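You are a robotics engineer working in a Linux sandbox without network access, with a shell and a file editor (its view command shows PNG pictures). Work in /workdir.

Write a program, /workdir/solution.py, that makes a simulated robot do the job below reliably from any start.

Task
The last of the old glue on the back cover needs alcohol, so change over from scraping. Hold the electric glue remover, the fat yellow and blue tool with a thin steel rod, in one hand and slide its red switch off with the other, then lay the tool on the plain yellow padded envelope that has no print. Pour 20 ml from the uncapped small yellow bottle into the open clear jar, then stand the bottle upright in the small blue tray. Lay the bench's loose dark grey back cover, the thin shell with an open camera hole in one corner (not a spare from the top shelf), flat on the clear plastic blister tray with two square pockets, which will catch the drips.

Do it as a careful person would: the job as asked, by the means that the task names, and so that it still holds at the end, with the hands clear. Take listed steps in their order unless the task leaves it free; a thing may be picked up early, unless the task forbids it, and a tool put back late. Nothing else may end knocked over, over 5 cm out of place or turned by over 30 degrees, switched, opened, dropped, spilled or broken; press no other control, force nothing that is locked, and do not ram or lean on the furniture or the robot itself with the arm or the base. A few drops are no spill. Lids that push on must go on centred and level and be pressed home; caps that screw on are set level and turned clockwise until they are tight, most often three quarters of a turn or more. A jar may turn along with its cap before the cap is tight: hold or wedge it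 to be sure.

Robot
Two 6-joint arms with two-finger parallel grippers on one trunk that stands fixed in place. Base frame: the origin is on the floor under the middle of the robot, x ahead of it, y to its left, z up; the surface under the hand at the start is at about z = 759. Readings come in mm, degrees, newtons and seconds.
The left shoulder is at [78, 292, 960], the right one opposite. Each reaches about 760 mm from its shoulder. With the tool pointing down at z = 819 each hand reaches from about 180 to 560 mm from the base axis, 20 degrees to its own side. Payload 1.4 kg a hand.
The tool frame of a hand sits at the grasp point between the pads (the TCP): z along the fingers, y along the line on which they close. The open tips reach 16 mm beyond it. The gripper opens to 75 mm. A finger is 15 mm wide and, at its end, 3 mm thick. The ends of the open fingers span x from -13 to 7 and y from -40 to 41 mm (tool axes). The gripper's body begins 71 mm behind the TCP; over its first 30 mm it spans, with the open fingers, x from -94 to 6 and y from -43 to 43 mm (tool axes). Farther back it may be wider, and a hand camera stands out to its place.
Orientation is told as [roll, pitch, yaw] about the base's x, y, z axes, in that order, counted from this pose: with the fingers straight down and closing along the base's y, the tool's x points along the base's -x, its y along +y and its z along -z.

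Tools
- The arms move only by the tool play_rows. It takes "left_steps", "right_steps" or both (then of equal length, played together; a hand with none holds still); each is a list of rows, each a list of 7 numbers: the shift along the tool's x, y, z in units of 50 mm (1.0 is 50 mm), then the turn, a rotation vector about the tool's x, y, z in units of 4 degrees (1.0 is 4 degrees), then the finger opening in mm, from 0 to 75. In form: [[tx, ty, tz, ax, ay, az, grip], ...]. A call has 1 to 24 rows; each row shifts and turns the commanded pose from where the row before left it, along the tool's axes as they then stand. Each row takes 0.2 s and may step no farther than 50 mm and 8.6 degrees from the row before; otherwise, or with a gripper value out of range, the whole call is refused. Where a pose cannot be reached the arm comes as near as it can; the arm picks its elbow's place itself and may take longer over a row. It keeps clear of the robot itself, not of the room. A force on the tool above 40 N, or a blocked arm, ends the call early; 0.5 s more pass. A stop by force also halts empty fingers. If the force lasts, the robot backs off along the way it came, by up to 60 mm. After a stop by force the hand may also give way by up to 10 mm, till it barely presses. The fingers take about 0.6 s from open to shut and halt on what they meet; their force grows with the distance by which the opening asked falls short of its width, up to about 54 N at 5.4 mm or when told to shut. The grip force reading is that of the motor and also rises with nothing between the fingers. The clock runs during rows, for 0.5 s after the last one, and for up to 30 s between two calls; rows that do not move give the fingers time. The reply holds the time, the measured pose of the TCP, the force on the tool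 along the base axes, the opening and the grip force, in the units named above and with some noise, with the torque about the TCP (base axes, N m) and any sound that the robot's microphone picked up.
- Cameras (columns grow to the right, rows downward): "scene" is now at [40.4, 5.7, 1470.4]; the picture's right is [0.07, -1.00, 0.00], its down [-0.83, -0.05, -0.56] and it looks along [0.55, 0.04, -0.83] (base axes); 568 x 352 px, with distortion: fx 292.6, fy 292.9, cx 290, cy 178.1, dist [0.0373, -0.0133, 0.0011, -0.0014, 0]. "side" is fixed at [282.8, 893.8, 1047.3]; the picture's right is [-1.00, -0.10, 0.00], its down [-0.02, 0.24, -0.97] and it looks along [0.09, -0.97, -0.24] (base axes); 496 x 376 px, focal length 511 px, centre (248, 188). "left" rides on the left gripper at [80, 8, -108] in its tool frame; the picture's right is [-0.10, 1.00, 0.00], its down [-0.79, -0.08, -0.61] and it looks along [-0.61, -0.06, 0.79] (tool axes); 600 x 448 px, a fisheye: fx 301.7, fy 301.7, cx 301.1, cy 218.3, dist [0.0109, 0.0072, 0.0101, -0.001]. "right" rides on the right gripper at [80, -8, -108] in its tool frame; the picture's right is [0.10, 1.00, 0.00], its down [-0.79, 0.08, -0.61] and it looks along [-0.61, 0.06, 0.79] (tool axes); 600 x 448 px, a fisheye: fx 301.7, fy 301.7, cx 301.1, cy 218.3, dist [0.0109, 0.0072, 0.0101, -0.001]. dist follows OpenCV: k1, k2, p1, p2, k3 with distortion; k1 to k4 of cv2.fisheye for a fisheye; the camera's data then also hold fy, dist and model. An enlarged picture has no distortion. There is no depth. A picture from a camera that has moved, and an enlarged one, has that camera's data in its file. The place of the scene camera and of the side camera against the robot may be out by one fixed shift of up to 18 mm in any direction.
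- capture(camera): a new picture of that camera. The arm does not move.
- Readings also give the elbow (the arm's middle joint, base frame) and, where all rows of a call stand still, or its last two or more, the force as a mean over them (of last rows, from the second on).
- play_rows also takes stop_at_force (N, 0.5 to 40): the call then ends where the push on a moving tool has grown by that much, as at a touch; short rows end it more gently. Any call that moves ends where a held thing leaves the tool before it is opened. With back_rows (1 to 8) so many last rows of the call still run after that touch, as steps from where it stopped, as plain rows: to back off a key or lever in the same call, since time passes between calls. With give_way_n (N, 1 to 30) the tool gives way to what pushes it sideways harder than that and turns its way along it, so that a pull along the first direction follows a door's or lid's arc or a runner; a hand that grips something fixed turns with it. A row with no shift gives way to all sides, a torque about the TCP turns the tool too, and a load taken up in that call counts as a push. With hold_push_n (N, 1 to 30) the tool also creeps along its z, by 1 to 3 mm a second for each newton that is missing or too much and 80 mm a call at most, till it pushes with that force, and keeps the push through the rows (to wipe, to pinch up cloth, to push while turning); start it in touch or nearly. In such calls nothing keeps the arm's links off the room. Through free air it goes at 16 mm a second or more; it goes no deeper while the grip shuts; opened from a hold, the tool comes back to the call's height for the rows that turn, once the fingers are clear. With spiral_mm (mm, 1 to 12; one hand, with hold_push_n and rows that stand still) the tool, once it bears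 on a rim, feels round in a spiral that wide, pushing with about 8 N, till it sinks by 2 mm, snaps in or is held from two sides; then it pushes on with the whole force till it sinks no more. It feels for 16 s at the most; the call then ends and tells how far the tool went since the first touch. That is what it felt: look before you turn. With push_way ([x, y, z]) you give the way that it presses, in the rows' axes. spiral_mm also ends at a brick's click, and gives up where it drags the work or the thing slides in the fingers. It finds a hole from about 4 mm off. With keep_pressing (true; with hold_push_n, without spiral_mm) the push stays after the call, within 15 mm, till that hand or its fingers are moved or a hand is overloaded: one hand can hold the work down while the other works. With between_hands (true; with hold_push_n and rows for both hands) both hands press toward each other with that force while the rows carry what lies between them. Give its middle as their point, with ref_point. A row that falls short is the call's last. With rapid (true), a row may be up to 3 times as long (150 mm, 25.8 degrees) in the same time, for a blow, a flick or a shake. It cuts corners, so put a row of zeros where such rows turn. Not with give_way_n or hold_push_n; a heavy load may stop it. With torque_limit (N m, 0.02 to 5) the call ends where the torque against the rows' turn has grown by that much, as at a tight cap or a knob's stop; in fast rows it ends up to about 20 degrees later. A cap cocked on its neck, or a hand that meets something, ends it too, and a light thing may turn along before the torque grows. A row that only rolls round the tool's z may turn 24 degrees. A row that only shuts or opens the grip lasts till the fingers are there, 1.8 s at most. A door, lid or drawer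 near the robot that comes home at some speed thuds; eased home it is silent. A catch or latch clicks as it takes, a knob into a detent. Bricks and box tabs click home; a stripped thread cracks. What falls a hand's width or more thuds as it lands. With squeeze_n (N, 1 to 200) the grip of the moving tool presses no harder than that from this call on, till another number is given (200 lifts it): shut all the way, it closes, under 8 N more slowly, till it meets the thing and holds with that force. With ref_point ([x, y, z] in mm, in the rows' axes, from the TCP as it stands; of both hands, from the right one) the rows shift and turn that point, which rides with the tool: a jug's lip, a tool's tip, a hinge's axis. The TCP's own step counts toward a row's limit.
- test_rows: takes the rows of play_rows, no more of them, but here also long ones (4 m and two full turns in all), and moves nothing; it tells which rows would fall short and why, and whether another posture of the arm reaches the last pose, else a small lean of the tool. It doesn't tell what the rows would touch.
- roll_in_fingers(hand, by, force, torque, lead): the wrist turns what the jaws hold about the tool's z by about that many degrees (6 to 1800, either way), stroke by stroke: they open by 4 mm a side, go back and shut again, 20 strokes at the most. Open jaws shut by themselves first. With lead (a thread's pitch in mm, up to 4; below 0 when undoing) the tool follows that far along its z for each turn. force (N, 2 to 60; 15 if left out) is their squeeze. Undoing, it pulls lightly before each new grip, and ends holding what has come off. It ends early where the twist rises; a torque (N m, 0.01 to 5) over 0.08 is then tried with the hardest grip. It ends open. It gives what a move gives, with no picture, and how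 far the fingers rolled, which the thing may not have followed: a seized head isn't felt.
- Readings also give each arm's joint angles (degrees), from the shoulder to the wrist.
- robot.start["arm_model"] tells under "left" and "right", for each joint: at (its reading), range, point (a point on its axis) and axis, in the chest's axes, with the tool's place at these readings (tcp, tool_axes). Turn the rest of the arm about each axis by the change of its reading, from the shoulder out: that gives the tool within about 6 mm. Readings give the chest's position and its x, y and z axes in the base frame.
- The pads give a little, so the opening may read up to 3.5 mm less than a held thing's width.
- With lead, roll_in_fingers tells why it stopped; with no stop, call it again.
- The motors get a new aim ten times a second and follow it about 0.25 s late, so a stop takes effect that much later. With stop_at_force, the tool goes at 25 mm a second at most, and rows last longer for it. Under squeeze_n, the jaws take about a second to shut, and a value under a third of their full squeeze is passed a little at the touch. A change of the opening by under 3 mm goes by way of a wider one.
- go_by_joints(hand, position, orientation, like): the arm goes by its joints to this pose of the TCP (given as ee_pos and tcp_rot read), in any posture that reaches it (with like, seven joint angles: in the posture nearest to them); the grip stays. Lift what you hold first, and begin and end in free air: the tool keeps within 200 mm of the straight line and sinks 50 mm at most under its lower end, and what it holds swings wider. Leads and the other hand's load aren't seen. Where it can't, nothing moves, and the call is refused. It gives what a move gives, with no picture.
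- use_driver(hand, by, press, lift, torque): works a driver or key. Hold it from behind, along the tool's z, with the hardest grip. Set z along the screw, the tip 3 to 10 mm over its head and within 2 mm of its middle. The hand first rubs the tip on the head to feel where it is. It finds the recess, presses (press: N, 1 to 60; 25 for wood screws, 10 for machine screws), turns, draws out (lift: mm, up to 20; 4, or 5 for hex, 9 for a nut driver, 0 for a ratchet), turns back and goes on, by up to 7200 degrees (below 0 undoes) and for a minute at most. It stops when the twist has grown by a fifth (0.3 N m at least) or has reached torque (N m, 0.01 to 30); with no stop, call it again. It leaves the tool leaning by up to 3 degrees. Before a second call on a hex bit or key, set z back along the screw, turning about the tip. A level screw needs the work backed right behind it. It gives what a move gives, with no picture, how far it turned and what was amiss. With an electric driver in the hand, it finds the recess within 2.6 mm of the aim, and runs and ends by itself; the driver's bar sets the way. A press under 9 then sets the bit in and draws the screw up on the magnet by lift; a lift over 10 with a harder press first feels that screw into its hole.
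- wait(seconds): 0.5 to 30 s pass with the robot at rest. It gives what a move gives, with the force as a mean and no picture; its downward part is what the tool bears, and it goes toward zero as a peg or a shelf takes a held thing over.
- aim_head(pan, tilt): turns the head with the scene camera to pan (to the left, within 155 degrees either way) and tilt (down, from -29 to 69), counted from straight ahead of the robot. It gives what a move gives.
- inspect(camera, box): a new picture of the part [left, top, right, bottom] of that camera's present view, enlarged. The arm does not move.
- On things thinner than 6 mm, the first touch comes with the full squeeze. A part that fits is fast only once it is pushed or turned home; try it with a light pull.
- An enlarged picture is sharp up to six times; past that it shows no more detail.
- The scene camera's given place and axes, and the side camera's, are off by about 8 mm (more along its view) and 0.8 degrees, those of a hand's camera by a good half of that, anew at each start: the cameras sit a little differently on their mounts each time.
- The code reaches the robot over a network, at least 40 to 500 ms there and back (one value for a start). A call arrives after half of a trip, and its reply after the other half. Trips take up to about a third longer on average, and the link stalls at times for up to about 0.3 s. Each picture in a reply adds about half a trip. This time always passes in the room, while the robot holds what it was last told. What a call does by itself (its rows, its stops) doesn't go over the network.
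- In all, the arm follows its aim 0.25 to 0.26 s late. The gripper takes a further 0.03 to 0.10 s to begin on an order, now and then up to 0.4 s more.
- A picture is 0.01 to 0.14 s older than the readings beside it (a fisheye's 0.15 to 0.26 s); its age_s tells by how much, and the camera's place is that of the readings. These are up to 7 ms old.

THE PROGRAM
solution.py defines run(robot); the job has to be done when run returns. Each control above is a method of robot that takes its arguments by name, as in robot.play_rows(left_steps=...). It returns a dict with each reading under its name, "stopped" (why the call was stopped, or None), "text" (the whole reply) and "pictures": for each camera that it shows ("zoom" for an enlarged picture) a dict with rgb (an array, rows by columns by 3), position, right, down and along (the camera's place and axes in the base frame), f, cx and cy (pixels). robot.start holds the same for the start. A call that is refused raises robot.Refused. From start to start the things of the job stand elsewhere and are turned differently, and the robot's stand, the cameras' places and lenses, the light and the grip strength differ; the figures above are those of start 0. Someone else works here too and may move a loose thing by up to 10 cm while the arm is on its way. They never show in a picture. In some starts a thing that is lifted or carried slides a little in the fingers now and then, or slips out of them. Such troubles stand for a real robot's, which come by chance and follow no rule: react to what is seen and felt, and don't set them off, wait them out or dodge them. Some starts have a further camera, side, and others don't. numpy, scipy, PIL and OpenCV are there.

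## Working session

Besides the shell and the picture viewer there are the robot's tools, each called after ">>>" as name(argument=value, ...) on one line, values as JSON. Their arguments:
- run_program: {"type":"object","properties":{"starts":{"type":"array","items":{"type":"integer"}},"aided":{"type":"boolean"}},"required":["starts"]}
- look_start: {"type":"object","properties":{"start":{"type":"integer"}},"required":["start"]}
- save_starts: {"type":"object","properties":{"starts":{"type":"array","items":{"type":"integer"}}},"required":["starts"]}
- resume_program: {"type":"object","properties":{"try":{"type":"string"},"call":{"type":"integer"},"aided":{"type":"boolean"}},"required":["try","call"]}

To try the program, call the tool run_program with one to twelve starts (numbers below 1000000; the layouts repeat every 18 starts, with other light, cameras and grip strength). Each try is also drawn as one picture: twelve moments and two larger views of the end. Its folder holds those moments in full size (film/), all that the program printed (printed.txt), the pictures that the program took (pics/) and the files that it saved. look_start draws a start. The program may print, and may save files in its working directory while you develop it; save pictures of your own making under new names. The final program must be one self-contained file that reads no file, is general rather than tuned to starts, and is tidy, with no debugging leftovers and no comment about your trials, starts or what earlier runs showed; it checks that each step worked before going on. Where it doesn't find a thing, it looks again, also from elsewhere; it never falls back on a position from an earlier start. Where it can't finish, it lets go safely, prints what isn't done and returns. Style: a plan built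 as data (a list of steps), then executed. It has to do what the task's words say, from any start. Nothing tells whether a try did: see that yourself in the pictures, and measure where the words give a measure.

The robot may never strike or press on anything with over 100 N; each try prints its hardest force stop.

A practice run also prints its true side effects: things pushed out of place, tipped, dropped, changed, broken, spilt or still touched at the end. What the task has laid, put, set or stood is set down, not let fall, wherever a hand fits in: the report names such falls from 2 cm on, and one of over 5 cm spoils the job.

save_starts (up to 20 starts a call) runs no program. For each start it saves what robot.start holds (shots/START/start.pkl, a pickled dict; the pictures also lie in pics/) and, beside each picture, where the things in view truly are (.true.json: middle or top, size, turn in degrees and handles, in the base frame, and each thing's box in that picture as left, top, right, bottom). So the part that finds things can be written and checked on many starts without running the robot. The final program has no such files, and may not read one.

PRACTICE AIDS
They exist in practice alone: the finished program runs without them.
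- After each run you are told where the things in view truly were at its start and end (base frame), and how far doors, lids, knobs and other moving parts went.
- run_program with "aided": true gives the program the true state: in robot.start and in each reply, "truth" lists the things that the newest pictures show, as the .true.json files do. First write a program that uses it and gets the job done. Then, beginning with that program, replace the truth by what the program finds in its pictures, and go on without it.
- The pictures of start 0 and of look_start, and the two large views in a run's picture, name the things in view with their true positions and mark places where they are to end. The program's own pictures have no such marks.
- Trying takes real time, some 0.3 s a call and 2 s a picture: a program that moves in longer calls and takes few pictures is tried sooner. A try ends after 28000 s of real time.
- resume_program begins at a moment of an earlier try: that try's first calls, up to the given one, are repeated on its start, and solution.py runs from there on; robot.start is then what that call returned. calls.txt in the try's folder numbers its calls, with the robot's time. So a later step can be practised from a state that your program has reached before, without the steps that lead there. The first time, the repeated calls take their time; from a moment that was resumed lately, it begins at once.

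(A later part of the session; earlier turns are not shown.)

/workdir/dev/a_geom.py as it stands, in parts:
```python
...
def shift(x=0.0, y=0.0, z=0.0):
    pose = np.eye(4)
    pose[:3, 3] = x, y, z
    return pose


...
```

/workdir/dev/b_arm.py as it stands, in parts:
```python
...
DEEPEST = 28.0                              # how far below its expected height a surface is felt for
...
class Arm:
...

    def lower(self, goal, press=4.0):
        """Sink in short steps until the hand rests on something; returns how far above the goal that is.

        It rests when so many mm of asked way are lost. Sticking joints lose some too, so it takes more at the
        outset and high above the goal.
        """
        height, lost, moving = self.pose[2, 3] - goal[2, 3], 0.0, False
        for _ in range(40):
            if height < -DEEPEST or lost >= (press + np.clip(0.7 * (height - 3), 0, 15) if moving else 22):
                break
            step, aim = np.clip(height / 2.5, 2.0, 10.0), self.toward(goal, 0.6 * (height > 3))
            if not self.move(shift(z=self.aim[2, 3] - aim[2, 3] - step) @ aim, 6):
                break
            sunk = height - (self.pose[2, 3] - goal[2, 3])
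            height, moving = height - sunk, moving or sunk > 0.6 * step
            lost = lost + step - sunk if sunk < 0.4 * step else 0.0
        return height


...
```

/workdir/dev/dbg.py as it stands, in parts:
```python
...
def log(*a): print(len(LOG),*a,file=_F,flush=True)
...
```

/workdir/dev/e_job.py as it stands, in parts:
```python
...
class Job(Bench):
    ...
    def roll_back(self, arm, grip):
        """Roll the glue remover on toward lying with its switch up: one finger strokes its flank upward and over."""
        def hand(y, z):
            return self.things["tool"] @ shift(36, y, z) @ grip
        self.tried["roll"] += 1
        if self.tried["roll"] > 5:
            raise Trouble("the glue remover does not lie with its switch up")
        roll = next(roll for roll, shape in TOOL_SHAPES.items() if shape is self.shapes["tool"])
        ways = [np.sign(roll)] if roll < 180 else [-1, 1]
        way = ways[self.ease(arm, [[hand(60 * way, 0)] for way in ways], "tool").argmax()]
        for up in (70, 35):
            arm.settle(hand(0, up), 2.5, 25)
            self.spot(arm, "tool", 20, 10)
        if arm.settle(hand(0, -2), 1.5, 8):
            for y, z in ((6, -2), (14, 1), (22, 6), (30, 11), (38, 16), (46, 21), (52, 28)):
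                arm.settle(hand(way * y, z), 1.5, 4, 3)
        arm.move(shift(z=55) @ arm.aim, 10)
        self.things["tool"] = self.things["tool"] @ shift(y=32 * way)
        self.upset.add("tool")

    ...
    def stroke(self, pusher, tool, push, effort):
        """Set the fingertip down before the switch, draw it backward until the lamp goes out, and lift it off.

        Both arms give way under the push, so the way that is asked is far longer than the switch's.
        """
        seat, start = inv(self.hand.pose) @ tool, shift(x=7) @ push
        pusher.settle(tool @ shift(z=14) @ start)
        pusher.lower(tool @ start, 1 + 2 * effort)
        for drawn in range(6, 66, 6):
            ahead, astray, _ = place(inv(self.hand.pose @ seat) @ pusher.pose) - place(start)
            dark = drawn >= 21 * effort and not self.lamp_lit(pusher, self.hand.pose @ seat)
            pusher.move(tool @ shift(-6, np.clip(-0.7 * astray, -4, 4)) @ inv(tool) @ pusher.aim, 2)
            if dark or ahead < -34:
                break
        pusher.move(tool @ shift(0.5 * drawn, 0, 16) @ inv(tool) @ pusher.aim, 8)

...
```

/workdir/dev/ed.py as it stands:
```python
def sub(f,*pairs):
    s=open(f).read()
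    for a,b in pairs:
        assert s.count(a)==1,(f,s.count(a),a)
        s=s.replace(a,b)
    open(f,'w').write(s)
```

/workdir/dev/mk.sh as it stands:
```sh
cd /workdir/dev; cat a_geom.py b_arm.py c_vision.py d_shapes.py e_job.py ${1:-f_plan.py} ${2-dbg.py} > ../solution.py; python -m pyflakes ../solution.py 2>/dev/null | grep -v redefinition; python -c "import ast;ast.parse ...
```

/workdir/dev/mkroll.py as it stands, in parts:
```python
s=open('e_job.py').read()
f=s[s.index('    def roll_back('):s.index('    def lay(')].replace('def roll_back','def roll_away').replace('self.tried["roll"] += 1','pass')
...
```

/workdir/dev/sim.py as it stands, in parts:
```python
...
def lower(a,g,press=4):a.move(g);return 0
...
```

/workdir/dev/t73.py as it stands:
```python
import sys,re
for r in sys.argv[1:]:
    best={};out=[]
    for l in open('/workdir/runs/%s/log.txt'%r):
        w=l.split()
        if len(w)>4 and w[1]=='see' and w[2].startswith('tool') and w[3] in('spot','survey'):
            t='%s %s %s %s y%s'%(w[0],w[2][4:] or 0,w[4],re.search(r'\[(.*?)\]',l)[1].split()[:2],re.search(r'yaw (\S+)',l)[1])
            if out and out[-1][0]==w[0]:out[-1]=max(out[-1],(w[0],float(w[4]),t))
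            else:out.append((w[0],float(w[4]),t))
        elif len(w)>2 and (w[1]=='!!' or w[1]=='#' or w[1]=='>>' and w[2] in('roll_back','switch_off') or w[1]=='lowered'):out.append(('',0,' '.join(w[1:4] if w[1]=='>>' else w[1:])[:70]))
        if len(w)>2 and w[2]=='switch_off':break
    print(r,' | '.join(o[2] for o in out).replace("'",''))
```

```bash
cd /workdir/dev && python t73.py 035_start95 035_start97 035_start99 2>&1 | cut -c1-1100; grep -n "mv l" ../runs/035_start99/log.txt | sed -n 8,40p | cut -c1-130
```

```text
035_start95 13 0 0.82 [529.2, 179.4] y-37.3 | 15 0 0.99 [538.5, 178.2] y-37.7 | 18 0 0.98 [533.1, 175.9] y-37.6 | 21 0 0.97 [532.9, 175.8] y-37.4 | 44 0 0.91 [508.7, 151.8] y-1.3 | 47 0 0.99 [507.4, 148.9] y-1.1 | 50 0 0.87 [508.7, 148.5] y-1.3 | 73 0 0.98 [509.4, 109.1] y-19.4 | 76 0 0.99 [501.2, 116.9] y-19.5 | 81 0 0.99 [499.5, 112.7] y-18.7 | 84 0 0.93 [502.9, 109.7] y-18.7 | >> switch_off []
035_start97 13 0 0.82 [627.1, 220.8] y-38.0 | 15 0 0.99 [639.6, 227.4] y-40.9 | 19 0 0.99 [636.8, 227.9] y-40.6 | 22 0 0.96 [636.9, 227.5] y-40.6 | 50 0 0.91 [607., 209.2] y-6.6 | 55 0 0.93 [601., 209.3] y-6.4 | 59 0 0.71 [604.9, 208.9] y-6.0 | 86 0 0.89 [598., 165.9] y39.0 | 89 0 0.98 [592.6, 161.5] y39.6 | 92 0 0.99 [597.6, 161.8] y39.5 | 95 0 0.93 [597.6, 161.6] y39.7 | >> switch_off []
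035_start99 13 0 0.88 [674.9, 77.1] y-38.0 | 15 0 0.98 [677.7, 77.8] y-41.7 | 17 0 0.05 [668.2, 83.4] y-39.9 | 19 0 0.98 [682.1, 82.2] y-41.6 | 23 0 0.98 [681., 80.4] y-40.4 | 26 0 0.05 [668.8, 85.9] y-40.4 | 28 0 0.98 [691.8, 80.9] y-40.0 | 33 0 0.98 [700.6, 72.2] y-40.7 | 37 0 0.00 [717.1, 75.7] y-26.3 | 38 0 0.96 [680.2, 87.4] y-40.3 | 43 0 0.99 [683.8, 84.3] y-39.9 | 46 0 0.86 [682., 81.9] y-40.0 | >> switch_off []
42:25    mv l settle 4 at [673.6  81.8 861. ] lag [0. 0. 0.] [ 0.  0. -0.] F [-0.9, 0.5, -0.4] w 52.1 0.0 t 95.4
44:27    mv l settle 2 at [685.5  77.9 857. ] lag [0. 0. 0.] [ 0.  0. -0.] F [-5.3, 1.3, 3.0] w 52.1 0.0 t 98.9
46:29    mv l settle 8 at [685.9  78.4 787.5] lag [-7.9  2.1 -8.8] [0.3 1.6 0.2] F [0.6, -0.4, -0.7] w 52.1 0.1 t 103.6
47:30    mv l settle 2 at [685.4  78.3 786.5] lag [0. 0. 0.] [-0. -0. -0.] F [-1.2, 1.0, 2.2] w 52.1 0.0 t 104.4
48:31    mv l roll_away 6 at [680.4  78.8 817.9] lag [0. 0. 0.] [-0. -0. -0.] F [-2.4, 1.0, 1.8] w 52.1 0.1 t 106.0
49:32    mv l travel 7 at [647.1  73.7 880.5] lag [ 0.5 -1.1 -1.1] [ 0.2 -0.   0.1] F [-3.3, 1.4, 0.0] w 52.1 0.1 t 108.0
62:34    mv l settle 2 at [677.2  86.1 879. ] lag [ 3.5 -4.6  6.7] [-0.  -1.   0.1] F [-10.6, 2.2, -0.3] w 52.1 0.0 t 139.1
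63:35    mv l settle 1 at [675.6  90.1 867.8] lag [ 1.9 -5.3  3.4] [-0.3 -0.7  0.1] F [-10.6, 2.7, 0.6] w 52.1 0.1 t 139.9
64:36    mv l settle 1 at [676.3  91.3 868.7] lag [ 1.2 -5.3  2.2] [-0.2 -0.6 -0. ] F [0.9, 0.1, 0.1] w 52.1 0.2 t 140.7
67:39    mv l settle 1 at [668.8 102.9 853.4] lag [ 3.6 -4.6  4.1] [-0.3 -1.   0.1] F [-2.1, 0.0, 1.2] w 52.1 0.1 t 148.7
68:40    mv l settle 1 at [663.8 103.6 844.7] lag [ 1.8 -4.4 -1.1] [-0.1 -0.5  0.1] F [11.8, -4.3, -0.2] w 52.1 0.0 t 149.5
69:41    mv l settle 1 at [663.8 104.3 847. ] lag [ 0.5 -3.5 -3.1] [0.2 0.1 0.3] F [-4.2, 1.3, -0.5] w 52.1 0.1 t 150.4
70:42    mv l settle 1 at [665.6 103.8 848.4] lag [ 1.  -3.2 -3.9] [0.1 0.1 0.1] F [-4.2, 1.0, -0.4] w 52.1 0.0 t 151.1
72:44    mv l settle 2 at [666.  102.8 825.3] lag [ 4.2 -3.1 10. ] [-0.4 -1.5 -0.3] F [3.7, -0.9, 1.7] w 52.1 0.0 t 155.0
73:45    mv l settle 1 at [661.3 102.8 808.8] lag [ 2.7 -2.8  9.7] [-0.2 -1.1  0. ] F [5.7, 0.4, 1.6] w 52.1 0.2 t 155.8
75:47    mv l settle 1 at [660.2 102.4 799.2] lag [ 2.  -1.2  8. ] [ 0.1 -0.8  0.3] F [0.9, 0.1, 1.5] w 52.1 0.1 t 159.0
76:48    mv l settle 1 at [661.9 100.9 797.9] lag [ 3. -1.  6.] [ 0.  -0.9  0.3] F [1.9, -0.2, 1.3] w 52.1 0.1 t 159.8
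77:49    mv l settle 1 at [660.9 100.7 796.3] lag [ 3.  -0.9  2.5] [ 0.  -0.7  0.3] F [3.2, -1.1, 0.2] w 52.1 0.0 t 160.5
78:50    mv l settle 1 at [660.9 100.4 796.3] lag [ 3.  -1.1 -0.9] [ 0.  -0.6  0.2] F [-2.3, 1.3, 0.5] w 52.1 0.1 t 161.3
79:51    mv l settle 1 at [660.7 101.2 796.3] lag [ 2.8 -0.4 -4.2] [ 0.  -0.4  0.2] F [3.6, -0.6, -1.0] w 52.1 0.1 t 162.1
80:52    mv l settle 1 at [658.6 100.5 794.3] lag [ 0.5 -0.6 -9.6] [0.2 0.  0.2] F [6.1, -0.9, -1.2] w 52.1 0.0 t 162.9
81:53    mv l settle 2 at [661.8  99.8 795.2] lag [ 1.7 -1.3  6. ] [ 0.2 -0.5  0.2] F [-4.5, 1.3, 1.6] w 52.1 0.1 t 163.8
82:54    mv l settle 2 at [663.7 101.2 781.6] lag [ 4.4 -0.6  7.8] [ 0.  -1.1  0.3] F [-10.5, 2.3, 2.8] w 52.1 0.0 t 164.9
83:55    mv l settle 1 at [662.5  99.7 779.1] lag [ 5.7 -1.5  8.6] [-0.1 -1.5  0.3] F [-3.0, 1.3, 1.4] w 52.1 0.1 t 165.7
84:56    mv l settle 1 at [661.6 100.2 777.3] lag [ 6.3 -1.8  7.7] [-0.1 -1.5  0.3] F [-1.1, 0.1, 1.7] w 52.1 0.1 t 166.5
85:57    mv l grip 3 at [661.   99.4 777. ] lag [ 5.7 -2.6  7.4] [-0.3 -1.4  0.3] F [-5.8, 1.6, 1.7] w 35.1 14.1 t 168.9
86:58    mv l take 5 at [655.9 101.9 780.5] lag [  0.6  -0.1 -14.1] [0.1 0.2 0.3] F [12.2, -2.4, -5.2] w 35.1 13.4 t 170.4
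91:60    mv l take 4 at [649.3 103.  821.9] lag [ -6.    1.  -22.7] [0.7 2.1 0.3] F [9.1, -2.3, -4.7] w 35.1 14.0 t 174.9
99:62    mv l travel 1 at [659.4 100.9 826.8] lag [-2.2  0.7 -1.5] [0.4 0.9 0.2] F [1.6, -0.3, 0.8] w 35.1 13.9 t 178.6
100:63    mv l lower 2 at [661.2 100.3 817.6] lag [-1.7  0.5 -0.7] [0.4 0.5 0.3] F [1.6, -0.7, -0.2] w 35.1 14.5 t 179.6
101:64    mv l lower 2 at [661.3 100.5 810.2] lag [-1.9  0.8  1.9] [0.4 0.3 0.3] F [0.3, -0.2, 1.0] w 35.1 13.7 t 180.5
102:65    mv l lower 2 at [660.8 101.2 798.6] lag [-2.5  1.7  0.3] [0.6 0.6 0.5] F [0.3, 1.1, 0.9] w 35.1 13.7 t 181.5
103:66    mv l lower 2 at [661.  100.6 786. ] lag [-2.8  1.7 -2.3] [0.7 1.1 0.6] F [-4.9, 0.7, 1.6] w 35.1 13.7 t 182.5
```

```bash
cd /workdir/dev && python - <<'E'
from ed import sub
sub('e_job.py',('shift(36, y, z) @ grip','shift(26, y, z) @ grip'),
('((6, -2), (14, 1), (22, 6), (30, 11), (38, 16), (46, 21), (52, 28))','((6, -2), (14, 1), (22, 6), (30, 11), (38, 16), (46, 20), (56, 24))'))
E
for s in 93 98 99 91; do echo == $s; cat ../runs/029_start$s/printed.txt; grep -E " (!!|#|>>) " ../runs/029_start$s/log.txt | grep -vE "check_hold \[|park|look \[|approach" | cut -c1-110; done; grep -E "switch|lamp" ../runs/029_start99/log.txt | cut -c1-100
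```

```text
== 93
114 take the fingers did not get round the bottle
Done: 19.4 of 20 ml poured
0 >> prepare [] cpu 1 wall 0
7 >> survey [['envelope', 'cover', 'blister', 'tray', 'jar', 'bottle', 'cap', 'tool']] cpu 3 wall 25
13 >> take ['tool', 'envelope'] cpu 46 wall 258
29 >> switch_off [] cpu 58 wall 345
67 >> lay ['tool', 'envelope'] cpu 68 wall 439
92 >> take ['bottle', 'tray'] cpu 85 wall 541
114 !! take Trouble('the fingers did not get round the bottle')
114 >> take ['bottle', 'tray'] cpu 88 wall 569
133 >> pour [20] cpu 91 wall 605
142 >> meter ['', '', 20] cpu 97 wall 641
252 >> lay ['bottle', 'tray'] cpu 120 wall 1013
278 >> take ['cover', 'blister'] cpu 128 wall 1084
298 >> lay ['cover', 'blister'] cpu 138 wall 1155
327 >> clear_away [] cpu 167 wall 1261
== 98
Done: 19.6 of 20 ml poured
0 >> prepare [] cpu 1 wall 0
7 >> survey [['envelope', 'cover', 'blister', 'tray', 'jar', 'bottle', 'cap', 'tool']] cpu 4 wall 23
13 >> take ['tool', 'envelope'] cpu 47 wall 274
31 >> switch_off [] cpu 58 wall 353
66 >> lay ['tool', 'envelope'] cpu 69 wall 430
96 >> take ['bottle', 'tray'] cpu 87 wall 532
118 >> pour [20] cpu 93 wall 578
129 >> meter ['', '', 20] cpu 98 wall 617
237 >> lay ['bottle', 'tray'] cpu 120 wall 981
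260 >> take ['cover', 'blister'] cpu 129 wall 1058
283 >> lay ['cover', 'blister'] cpu 140 wall 1128
315 >> clear_away [] cpu 155 wall 1230
== 99
Done: 19.5 of 20 ml poured
0 >> prepare [] cpu 1 wall 0
7 >> survey [['envelope', 'cover', 'blister', 'tray', 'jar', 'bottle', 'cap', 'tool']] cpu 4 wall 15
13 >> take ['tool', 'envelope'] cpu 48 wall 227
30 >> switch_off [] cpu 62 wall 335
177 >> lay ['tool', 'envelope'] cpu 82 wall 577
205 >> take ['bottle', 'tray'] cpu 102 wall 663
228 >> pour [20] cpu 106 wall 705
238 >> meter ['', '', 20] cpu 112 wall 746
364 >> lay ['bottle', 'tray'] cpu 137 wall 1137
394 >> take ['cover', 'blister'] cpu 146 wall 1220
417 >> lay ['cover', 'blister'] cpu 158 wall 1279
458 >> clear_away [] cpu 189 wall 1402
== 91
Done: 19.5 of 20 ml poured
0 >> prepare [] cpu 1 wall 0
7 >> survey [['envelope', 'cover', 'blister', 'tray', 'jar', 'bottle', 'cap', 'tool']] cpu 3 wall 26
13 >> take ['tool', 'envelope'] cpu 46 wall 256
34 >> switch_off [] cpu 57 wall 338
71 >> lay ['tool', 'envelope'] cpu 65 wall 415
98 >> take ['bottle', 'tray'] cpu 83 wall 512
118 >> pour [20] cpu 86 wall 547
129 >> meter ['', '', 20] cpu 91 wall 586
237 >> lay ['bottle', 'tray'] cpu 113 wall 947
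264 >> take ['cover', 'blister'] cpu 123 wall 1011
286 >> lay ['cover', 'blister'] cpu 134 wall 1074
316 >> clear_away [] cpu 158 wall 1204
30 >> switch_off [] cpu 62 wall 335
39 see tool see_switch 0.75 [396.3  -7.1 907.5] tilt [ 0.3 -1.2] yaw -103.4 ('d', [-2.4, -7.5, -1.7]
39 switch F tip [35.9 -3.9 67.4]
42 see tool see_switch 0.71 [397.1  -6.5 907.2] tilt [-0.1 -1.2] yaw -103.5 ('d', [0.7, 0.7, -0.2])
42 switch F tip [25.6 -3.9 46.4]
55 lamp T tip [-6.4 -3.8 30.8]
57 lamp T tip [-13.9  -3.5  31.3]
59 lamp T tip [-19.4  -3.5  31.1]
61 lamp T tip [-24.7  -4.   30.5]
66 see tool see_switch 0.75 [397.8  -9.5 909.4] tilt [ 0. -1.] yaw -103.5 ('d', [0.8, -3.1, 2.1])
66 switch F tip [41.3 -5.  62.9]
69 see tool see_switch 0.72 [397.9  -6.4 908.8] tilt [-0.2 -1.2] yaw -103.4 ('d', [0.1, 3.2, -0.6])
69 switch F tip [28.  -3.2 44.1]
111 lamp T tip [ 8.2 -1.9 21.1]
113 lamp T tip [ 6.5 -1.2 21.2]
115 lamp T tip [ 3.1 -0.7 21.3]
117 lamp T tip [-1.  -0.2 21.3]
121 see tool see_switch 0.74 [392.3  -3.7 898. ] tilt [ 1.5 -2.4] yaw -104.8 ('d', [-5.6, 2.7, -10.8
121 switch F tip [37.6 -4.9 50.5]
124 see tool see_switch 0.72 [392.4  -2.2 897.9] tilt [ 1.4 -3. ] yaw -103.9 ('d', [0.0, 1.4, -0.1])
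124 switch F tip [26.2 -2.4 46.5]
170 see tool see_switch 0.71 [392.3  -3.5 897.5] tilt [ 1.5 -3.6] yaw -103.8 ('d', [-0.1, -1.3, -0.3
170 switch T tip [ 39.7 -13.3  40.6]
175 see tool see_switch 0.74 [391.3  -2.1 898.4] tilt [ 1.3 -3.3] yaw -103.5 ('d', [-1.0, 1.4, 0.9])
175 switch T tip [24.5 -1.4 44.5]
176    mv r switch_off 5 at [ 369.   -99.2 1001.5] lag [0.6 0.9 1.7] [-0.1  0.3 -0.2] F [0.3, 2.3, -
```

```bash
cd /workdir/dev; awk '$1>=42 && $1<=170' ../runs/029_start99/log.txt | grep -E "mv|lowered" | sed -E 's/ +/ /g; s/ w [0-9.-]+ [0-9.-]+ t.*//; s/\] \[[^]]*\] F/] F/' | cut -c1-100 | awk 'NR<=22 || NR%3==0' | head -64; echo; awk '$1>=104 && $1<=114' ../runs/029_start93/log.txt | sed -E 's/ +/ /g' | cut -c1-150
```

```text
43 mv r settle 1 at [386.9 -30.9 957.4] lag [-0.9 -1.8 5.9] F [2.0, -0.9, 2.0]
44 mv r settle 1 at [386.6 -29.1 954.1] lag [-3. -2.1 2.8] F [-3.7, -2.8, 0.1]
45 mv r settle 1 at [389.4 -28.7 954.1] lag [-2.3 -2.2 0.1] F [0.0, 0.0, 0.9]
46 mv r settle 1 at [390.1 -28.3 955.2] lag [-1.1 -2. -1.4] F [-6.0, -3.2, -1.7]
47 mv r settle 1 at [390.8 -27.7 955.8] lag [ 0.7 -1.2 -2.5] F [2.8, 0.1, -0.4]
48 mv r settle 1 at [389.3 -28.7 955.2] lag [ 0.9 -1.4 -4.3] F [4.3, 0.6, -0.1]
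49 mv r lower 1 at [388.2 -28.9 951.4] lag [ 0.1 -1.9 -3.3] F [3.9, 0.7, 0.6]
50 mv r lower 1 at [387.9 -28.6 951.7] lag [-0.6 -2. 0.4] F [-0.2, -0.2, 1.5]
51 mv r lower 1 at [389.3 -28.4 951.8] lag [ 0.2 -2. 3.9] F [-0.9, 0.3, 0.4]
51 lowered 8.7
52 mv r stroke 4 at [389.9 -23.5 949.5] lag [-0.5 -3. 1.5] F [-4.1, -2.3, -0.4]
53 mv r stroke 4 at [389.6 -16.8 949.9] lag [-2.5 -2. 1.8] F [-4.0, -1.6, 0.3]
54 mv r stroke 4 at [392.6 -11.7 949.6] lag [-2.5 -2.4 1.3] F [-4.2, -2.1, -0.8]
56 mv r stroke 4 at [394.7 -4.5 950.4] lag [-2.2 -0.9 2. ] F [-4.1, -3.0, -2.7]
58 mv r stroke 4 at [396. 0.8 950.4] lag [-2.5 -1.4 1.9] F [-4.1, -1.9, -0.8]
60 mv r stroke 4 at [396.7 6.1 949.9] lag [-3.4 -1.9 1.3] F [-4.1, -2.3, 0.4]
62 mv r stroke 4 at [399.8 11.2 950.8] lag [-2.2 -2.5 2. ] F [-5.5, -2.5, -0.9]
63 mv r stroke 4 at [400.1 -3. 960.6] lag [ 3. 4.1 -3.7] F [7.6, 2.9, 0.2]
64 mv r settle 4 at [385.6 -55.5 981.4] lag [ 5.6 3.9 -2.5] F [6.5, 2.4, 0.3]
65 mv r settle 1 at [380.6 -60.9 982.6] lag [ 4.6 3.6 -2.2] F [4.1, 1.2, 0.0]
67 mv r settle 2 at [380.9 -49.7 975. ] lag [-0.5 -0.2 6. ] F [-0.5, -1.0, 1.6]
68 mv r settle 1 at [385.6 -45.1 963.3] lag [-1. -0.5 3.2] F [-3.2, -1.9, 0.5]
71 mv r settle 1 at [390.1 -28. 958.6] lag [-1.7 -0.4 1. ] F [-6.8, -2.8, -1.4]
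74 mv r lower 1 at [390.6 -27.8 949.8] lag [2.9 1.4 6. ] F [0.6, -1.2, 1.6]
77 mv r lower 1 at [388.6 -27.7 944.4] lag [1.5 1.7 6.7] F [-0.4, -0.8, 1.6]
80 mv r lower 1 at [388.8 -27. 942.4] lag [ 1.7 2.4 10.7] F [0.1, 0.3, 2.9]
83 mv r lower 1 at [390.2 -25.3 940.3] lag [ 3.1 4.1 14.6] F [-0.6, -0.4, 4.5]
86 mv r lower 1 at [390.2 -23.1 938.2] lag [ 3.1 6.3 18.5] F [-0.9, -0.3, 3.4]
89 mv r lower 1 at [391.7 -21.1 935.8] lag [ 4.6 8.3 22.1] F [-0.4, -0.8, 5.7]
92 mv r lower 1 at [392.3 -20.1 934. ] lag [ 5.2 9.3 26.3] F [-0.5, -0.7, 6.4]
95 mv r lower 1 at [393.4 -17.9 931.6] lag [ 6.3 11.5 29.9] F [-0.8, -1.1, 7.4]
98 mv r lower 1 at [393.6 -16.3 929.7] lag [ 6.5 13.1 34. ] F [-0.6, -0.8, 7.9]
101 mv r lower 1 at [394.6 -14.7 926.6] lag [ 7.5 14.7 36.9] F [-2.8, -2.0, 8.6]
104 mv r lower 1 at [395. -13.2 923.8] lag [0. 0. 0.] F [-0.6, -0.2, 8.2]
106 mv r stroke 4 at [394.7 -6.9 920.1] lag [-2.1 -5.6 -4. ] F [-5.2, -4.7, 8.1]
109 mv r stroke 4 at [397.3 5.5 915.1] lag [ -2.3 -11. -9.3] F [-5.5, -7.8, 6.3]
114 mv r stroke 4 at [400.6 19.2 911.1] lag [ -1.6 -15.2 -13.7] F [-5.0, -9.2, 7.7]
119 mv r stroke 5 at [395.9 12.1 915.9] lag [ 0.4 -5. -24.6] F [2.1, -1.8, 4.1]
123 mv r settle 1 at [382.2 -40.9 954.1] lag [ 2.5 -3.1 10.1] F [1.7, 0.4, 2.0]
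127 mv r settle 1 at [387.2 -25.5 946.7] lag [ 3.4 -3.5 3.3] F [-1.8, -0.8, -1.1]
130 mv r settle 1 at [384.9 -26.4 945.4] lag [ 3.8 -3.7 -0.1] F [-3.6, -0.9, -2.0]
133 mv r lower 1 at [385.4 -25.6 941.8] lag [ 4.5 -3.9 9.5] F [0.6, 0.0, 1.5]
136 mv r lower 1 at [384.7 -25.5 936.3] lag [ 3.4 -3.1 11.9] F [1.1, -0.9, 2.3]
139 mv r lower 1 at [384.6 -24. 933.3] lag [ 3.1 -1.8 14.9] F [-0.6, -0.7, 4.5]
142 mv r lower 1 at [387. -21.7 930.8] lag [ 5.5 0.5 18.4] F [-0.6, -1.2, 5.5]
145 mv r lower 1 at [388.3 -20.4 929.4] lag [ 6.8 1.8 23. ] F [-0.3, -1.1, 4.6]
148 mv r lower 1 at [389.1 -18.9 927.3] lag [ 7.6 3.3 26.9] F [-0.7, -0.6, 5.7]
151 mv r lower 1 at [389.6 -17.4 925.8] lag [ 8.1 4.8 31.4] F [-0.6, -1.2, 8.0]
154 mv r lower 1 at [390.5 -15.5 923.4] lag [ 9. 6.7 35. ] F [0.0, -0.3, 6.6]
157 mv r lower 1 at [393.4 -14. 922.7] lag [0. 0. 0.] F [-0.1, -1.0, 7.6]
159 mv r stroke 4 at [393.3 -3.6 922.3] lag [ 0.5 -2.1 -1.1] F [-3.4, -4.3, 6.7]
162 mv r stroke 4 at [394.7 8.8 917.4] lag [ 1.4 -8.1 -6.9] F [-1.9, -6.5, 7.7]
165 mv r stroke 4 at [396.8 21.6 913.3] lag [ 2.8 -13.6 -12. ] F [-4.4, -8.2, 6.3]
168 mv r stroke 5 at [392.8 17. 918.5] lag [ 4.6 -0.4 -22. ] F [4.2, -1.1, 3.7]

104 mv l settle 1 at [ 438.7 -128. 840.3] lag [-0.4 -0.7 -0.1] [-0.1 0.6 -0.1] F [-1.6, 3.2, 0.0] w 74.7 0.0 t 196.7
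105 mv l settle 1 at [ 436.2 -124.1 826.5] lag [-1.1 1.4 -5.5] [ 0.2 0.7 -0. ] F [4.3, -8.8, -0.7] w 74.7 0.1 t 197.7
106 mv l settle 1 at [ 437.6 -127.2 834.9] lag [-0.2 -0. -1.2] [-0.1 0.5 0. ] F [0.2, -1.1, -0.6] w 74.7 0.1 t 198.7
107 mv l settle 1 at [ 436.4 -126.1 830.7] lag [-0.6 -0. -1.9] [-0.2 0.5 0. ] F [2.8, -5.8, -0.6] w 74.7 0.0 t 199.7
108 mv l settle 4 at [ 437.7 -127.3 813.3] lag [ 0.5 -1.4 6.6] [-0.7 0.1 0. ] F [1.7, -2.4, 0.4] w 74.7 0.0 t 201.3
109 mv l settle 2 at [ 436.8 -127.2 804.3] lag [ 0.5 -2.4 7.7] [-1.1 -0.2 0. ] F [-0.4, -0.8, 1.4] w 74.7 0.1 t 202.5
110 mv l settle 1 at [ 436.7 -125. 800.5] lag [ 0.4 -1.3 6. ] [-0.7 0. 0.1] F [-0.6, 1.5, 0.9] w 74.7 0.0 t 203.5
111 mv l settle 1 at [ 436.3 -125.7 800.5] lag [ 0. -1.2 4.6] [-0.4 0.2 0.1] F [-3.9, 9.1, 1.2] w 74.7 0.1 t 204.6
112 mv l settle 1 at [ 437.2 -124.7 797.9] lag [0.6 0.1 0.7] [-0.1 0.3 0.2] F [4.5, -9.6, -1.8] w 74.7 0.2 t 205.6
113 mv l settle 1 at [ 435.5 -124.2 795.8] lag [-0.7 1.7 -5.1] [0.4 0.4 0.2] F [2.4, -3.4, -1.2] w 74.7 0.2 t 206.6
114 mv l take 4 at [ 436.2 -123.1 859.5] lag [ 0. 2.8 -11.4] [1. 0.7 0.2] F [6.2, -11.5, -1.2] w 74.7 0.0 t 208.4
114 !! take Trouble('the fingers did not get round the bottle')
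114 >> take ['bottle', 'tray'] cpu 88 wall 569
114 >> approach ['bottle', 'tray'] cpu 88 wall 569
114 >> park ['left'] cpu 88 wall 569
```

```bash
cd /workdir/dev; python - <<'E'
import glob,re
out=[]
for f in sorted(glob.glob('../runs/02[4-9]_*/log.txt')):
    on=False;o=[]
    for l in open(f):
        w=l.split()
        if len(w)>2 and w[1]=='>>':
            if w[2]=='switch_off':on=True
            elif w[2] in('lay','take'):on=False
        if on and len(w)>2 and w[1]=='lowered':o.append(w[2])
    out.append(f.split('/')[2][9:]+':'+'/'.join(o))
print(' '.join(out))
E
```

```text
68:-2.6 71:-1.5 72:-0.6 73:-2.2 74:-1.6 75:-3.0 79:-1.3 86:-1.6 76:-2.1 77:-2.6 78:-1.6 80:-2.7 81:-2.2 82:-1.5 83:-3.6 84:-1.7 85:-3.2 87:-1.1 88:-1.7 89:-1.9 100:-2.2 101:-0.4 90:-1.3 91:-1.8 92:-1.0 93:-1.9 94:-1.9 95:-2.5 96:-1.9 97: 98:-1.2 99:8.7/-19.9/-10.4
```

```bash
cd /workdir/dev; python - <<'E'
from ed import sub
sub('b_arm.py',('def lower(self, goal, press=4.0):','def lower(self, goal, press=4.0, deepest=DEEPEST):'),
('if height < -DEEPEST or','if height < -deepest or'))
sub('e_job.py',('pusher.lower(tool @ start, 1 + 2 * effort)','pusher.lower(tool @ start, 1 + 2 * effort, 3 + 2 * effort)'))
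E
grep -n "lower" dbg.py sim.py; awk 'length>120{print FILENAME": "FNR}' a_geom.py b_arm.py c_vision.py d_shapes.py e_job.py f_plan.py; cat simall.sh; time sh simall.sh 0 0 2>&1 | tail -22 | cut -c1-160; sh mk.sh f_plan.py dbg.py
```

```text
dbg.py:63:_low=Arm.lower
dbg.py:65:    h=_low(a,*p);log('lowered %.1f'%h);return h
dbg.py:66:Arm.lower=_l2
sim.py:39:def lower(a,g,press=4):a.move(g);return 0
sim.py:40:Arm.lower=lower
(python sim.py $1 $2 0 1 2 3 4 5 6 7 8 > /tmp/a.txt & python sim.py $1 $2 9 10 11 12 13 14 15 16 17 >/tmp/b.txt; wait); cat /tmp/a.txt /tmp/b.txt | sed 's/ [0-9]*s / /; s/ arms=25//; s/ low=50//; s/ hands=0/ /; s/ post=.*slack[0-9-]*)//; s/ tilt=-[23][0-9]//'
Traceback (most recent call last):
  File "/workdir/dev/sim.py", line 77, in <module>
    r=carry_out(J,step)
  File "<string>", line 701, in carry_out
  File "<string>", line 530, in switch_off
  File "<string>", line 544, in stroke
TypeError: lower() takes from 2 to 3 positional arguments but 4 were given
Traceback (most recent call last):
  File "/workdir/dev/sim.py", line 77, in <module>
    r=carry_out(J,step)
  File "<string>", line 701, in carry_out
  File "<string>", line 530, in switch_off
  File "<string>", line 544, in stroke
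TypeError: lower() takes from 2 to 3 positional arguments but 4 were given
real	0m2.744s
user	0m3.970s
sys	0m0.461s
```

```bash
cd /workdir/dev; sed -i 's/def lower(a,g,press=4):/def lower(a,g,*p):/' sim.py; sed -n 63,66p dbg.py; time sh simall.sh 0 0 2>&1 | tail -22 | cut -c1-150; sh mk.sh f_plan.py dbg.py
```

```text
_low=Arm.lower
def _l2(a,*p):
    h=_low(a,*p);log('lowered %.1f'%h);return h
Arm.lower=_l2
Done: 20.0 of 20 ml poured
7 slack=9 room=10(take:None:settle>jar) body=16 seen=69 (llr) bl=0(93 49 19 41 )
Done: 20.0 of 20 ml poured
8 slack=8 room=18 body=25 seen=0(look:jar) (llr) bl=0(100 72 27 36 )
Done: 20.0 of 20 ml poured
9 slack=8 room=17 body=23 seen=69 (llr) bl=0(96 60 13 41 )
Done: 20.0 of 20 ml poured
10 slack=9 room=17 body=21 seen=69 (llr) bl=0(92 47 19 41 )
Done: 20.0 of 20 ml poured
11 slack=11 room=18 body=9 seen=59 (lrr) bl=0(93 54 11 29 )
Done: 20.0 of 20 ml poured
12 slack=6 room=17 body=33 seen=69 (llr) bl=0(93 47 19 41 )
Done: 20.0 of 20 ml poured
13 slack=9 room=17 body=34 seen=38(look:jar) (llr) bl=0(99 60 10 29 )
Done: 20.0 of 20 ml poured
14 slack=9 room=6(take:None:settle>jar) body=51 seen=0(look:jar) (llr) bl=0(100 46 12 40 )
Done: 20.0 of 20 ml poured
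15 slack=10 room=15(take:bottle:grip>tray) body=19 seen=69 (lrr) bl=0(92 47 19 41 )
Done: 20.0 of 20 ml poured
16 slack=9 room=17 body=19 seen=6(look:jar) (llr) bl=0(100 47 11 41 )
Done: 20.0 of 20 ml poured
17 slack=6 room=17 body=19 seen=0(look:jar) (llr) bl=0(100 71 27 35 )
real	1m4.520s
user	2m3.242s
sys	0m1.462s
```

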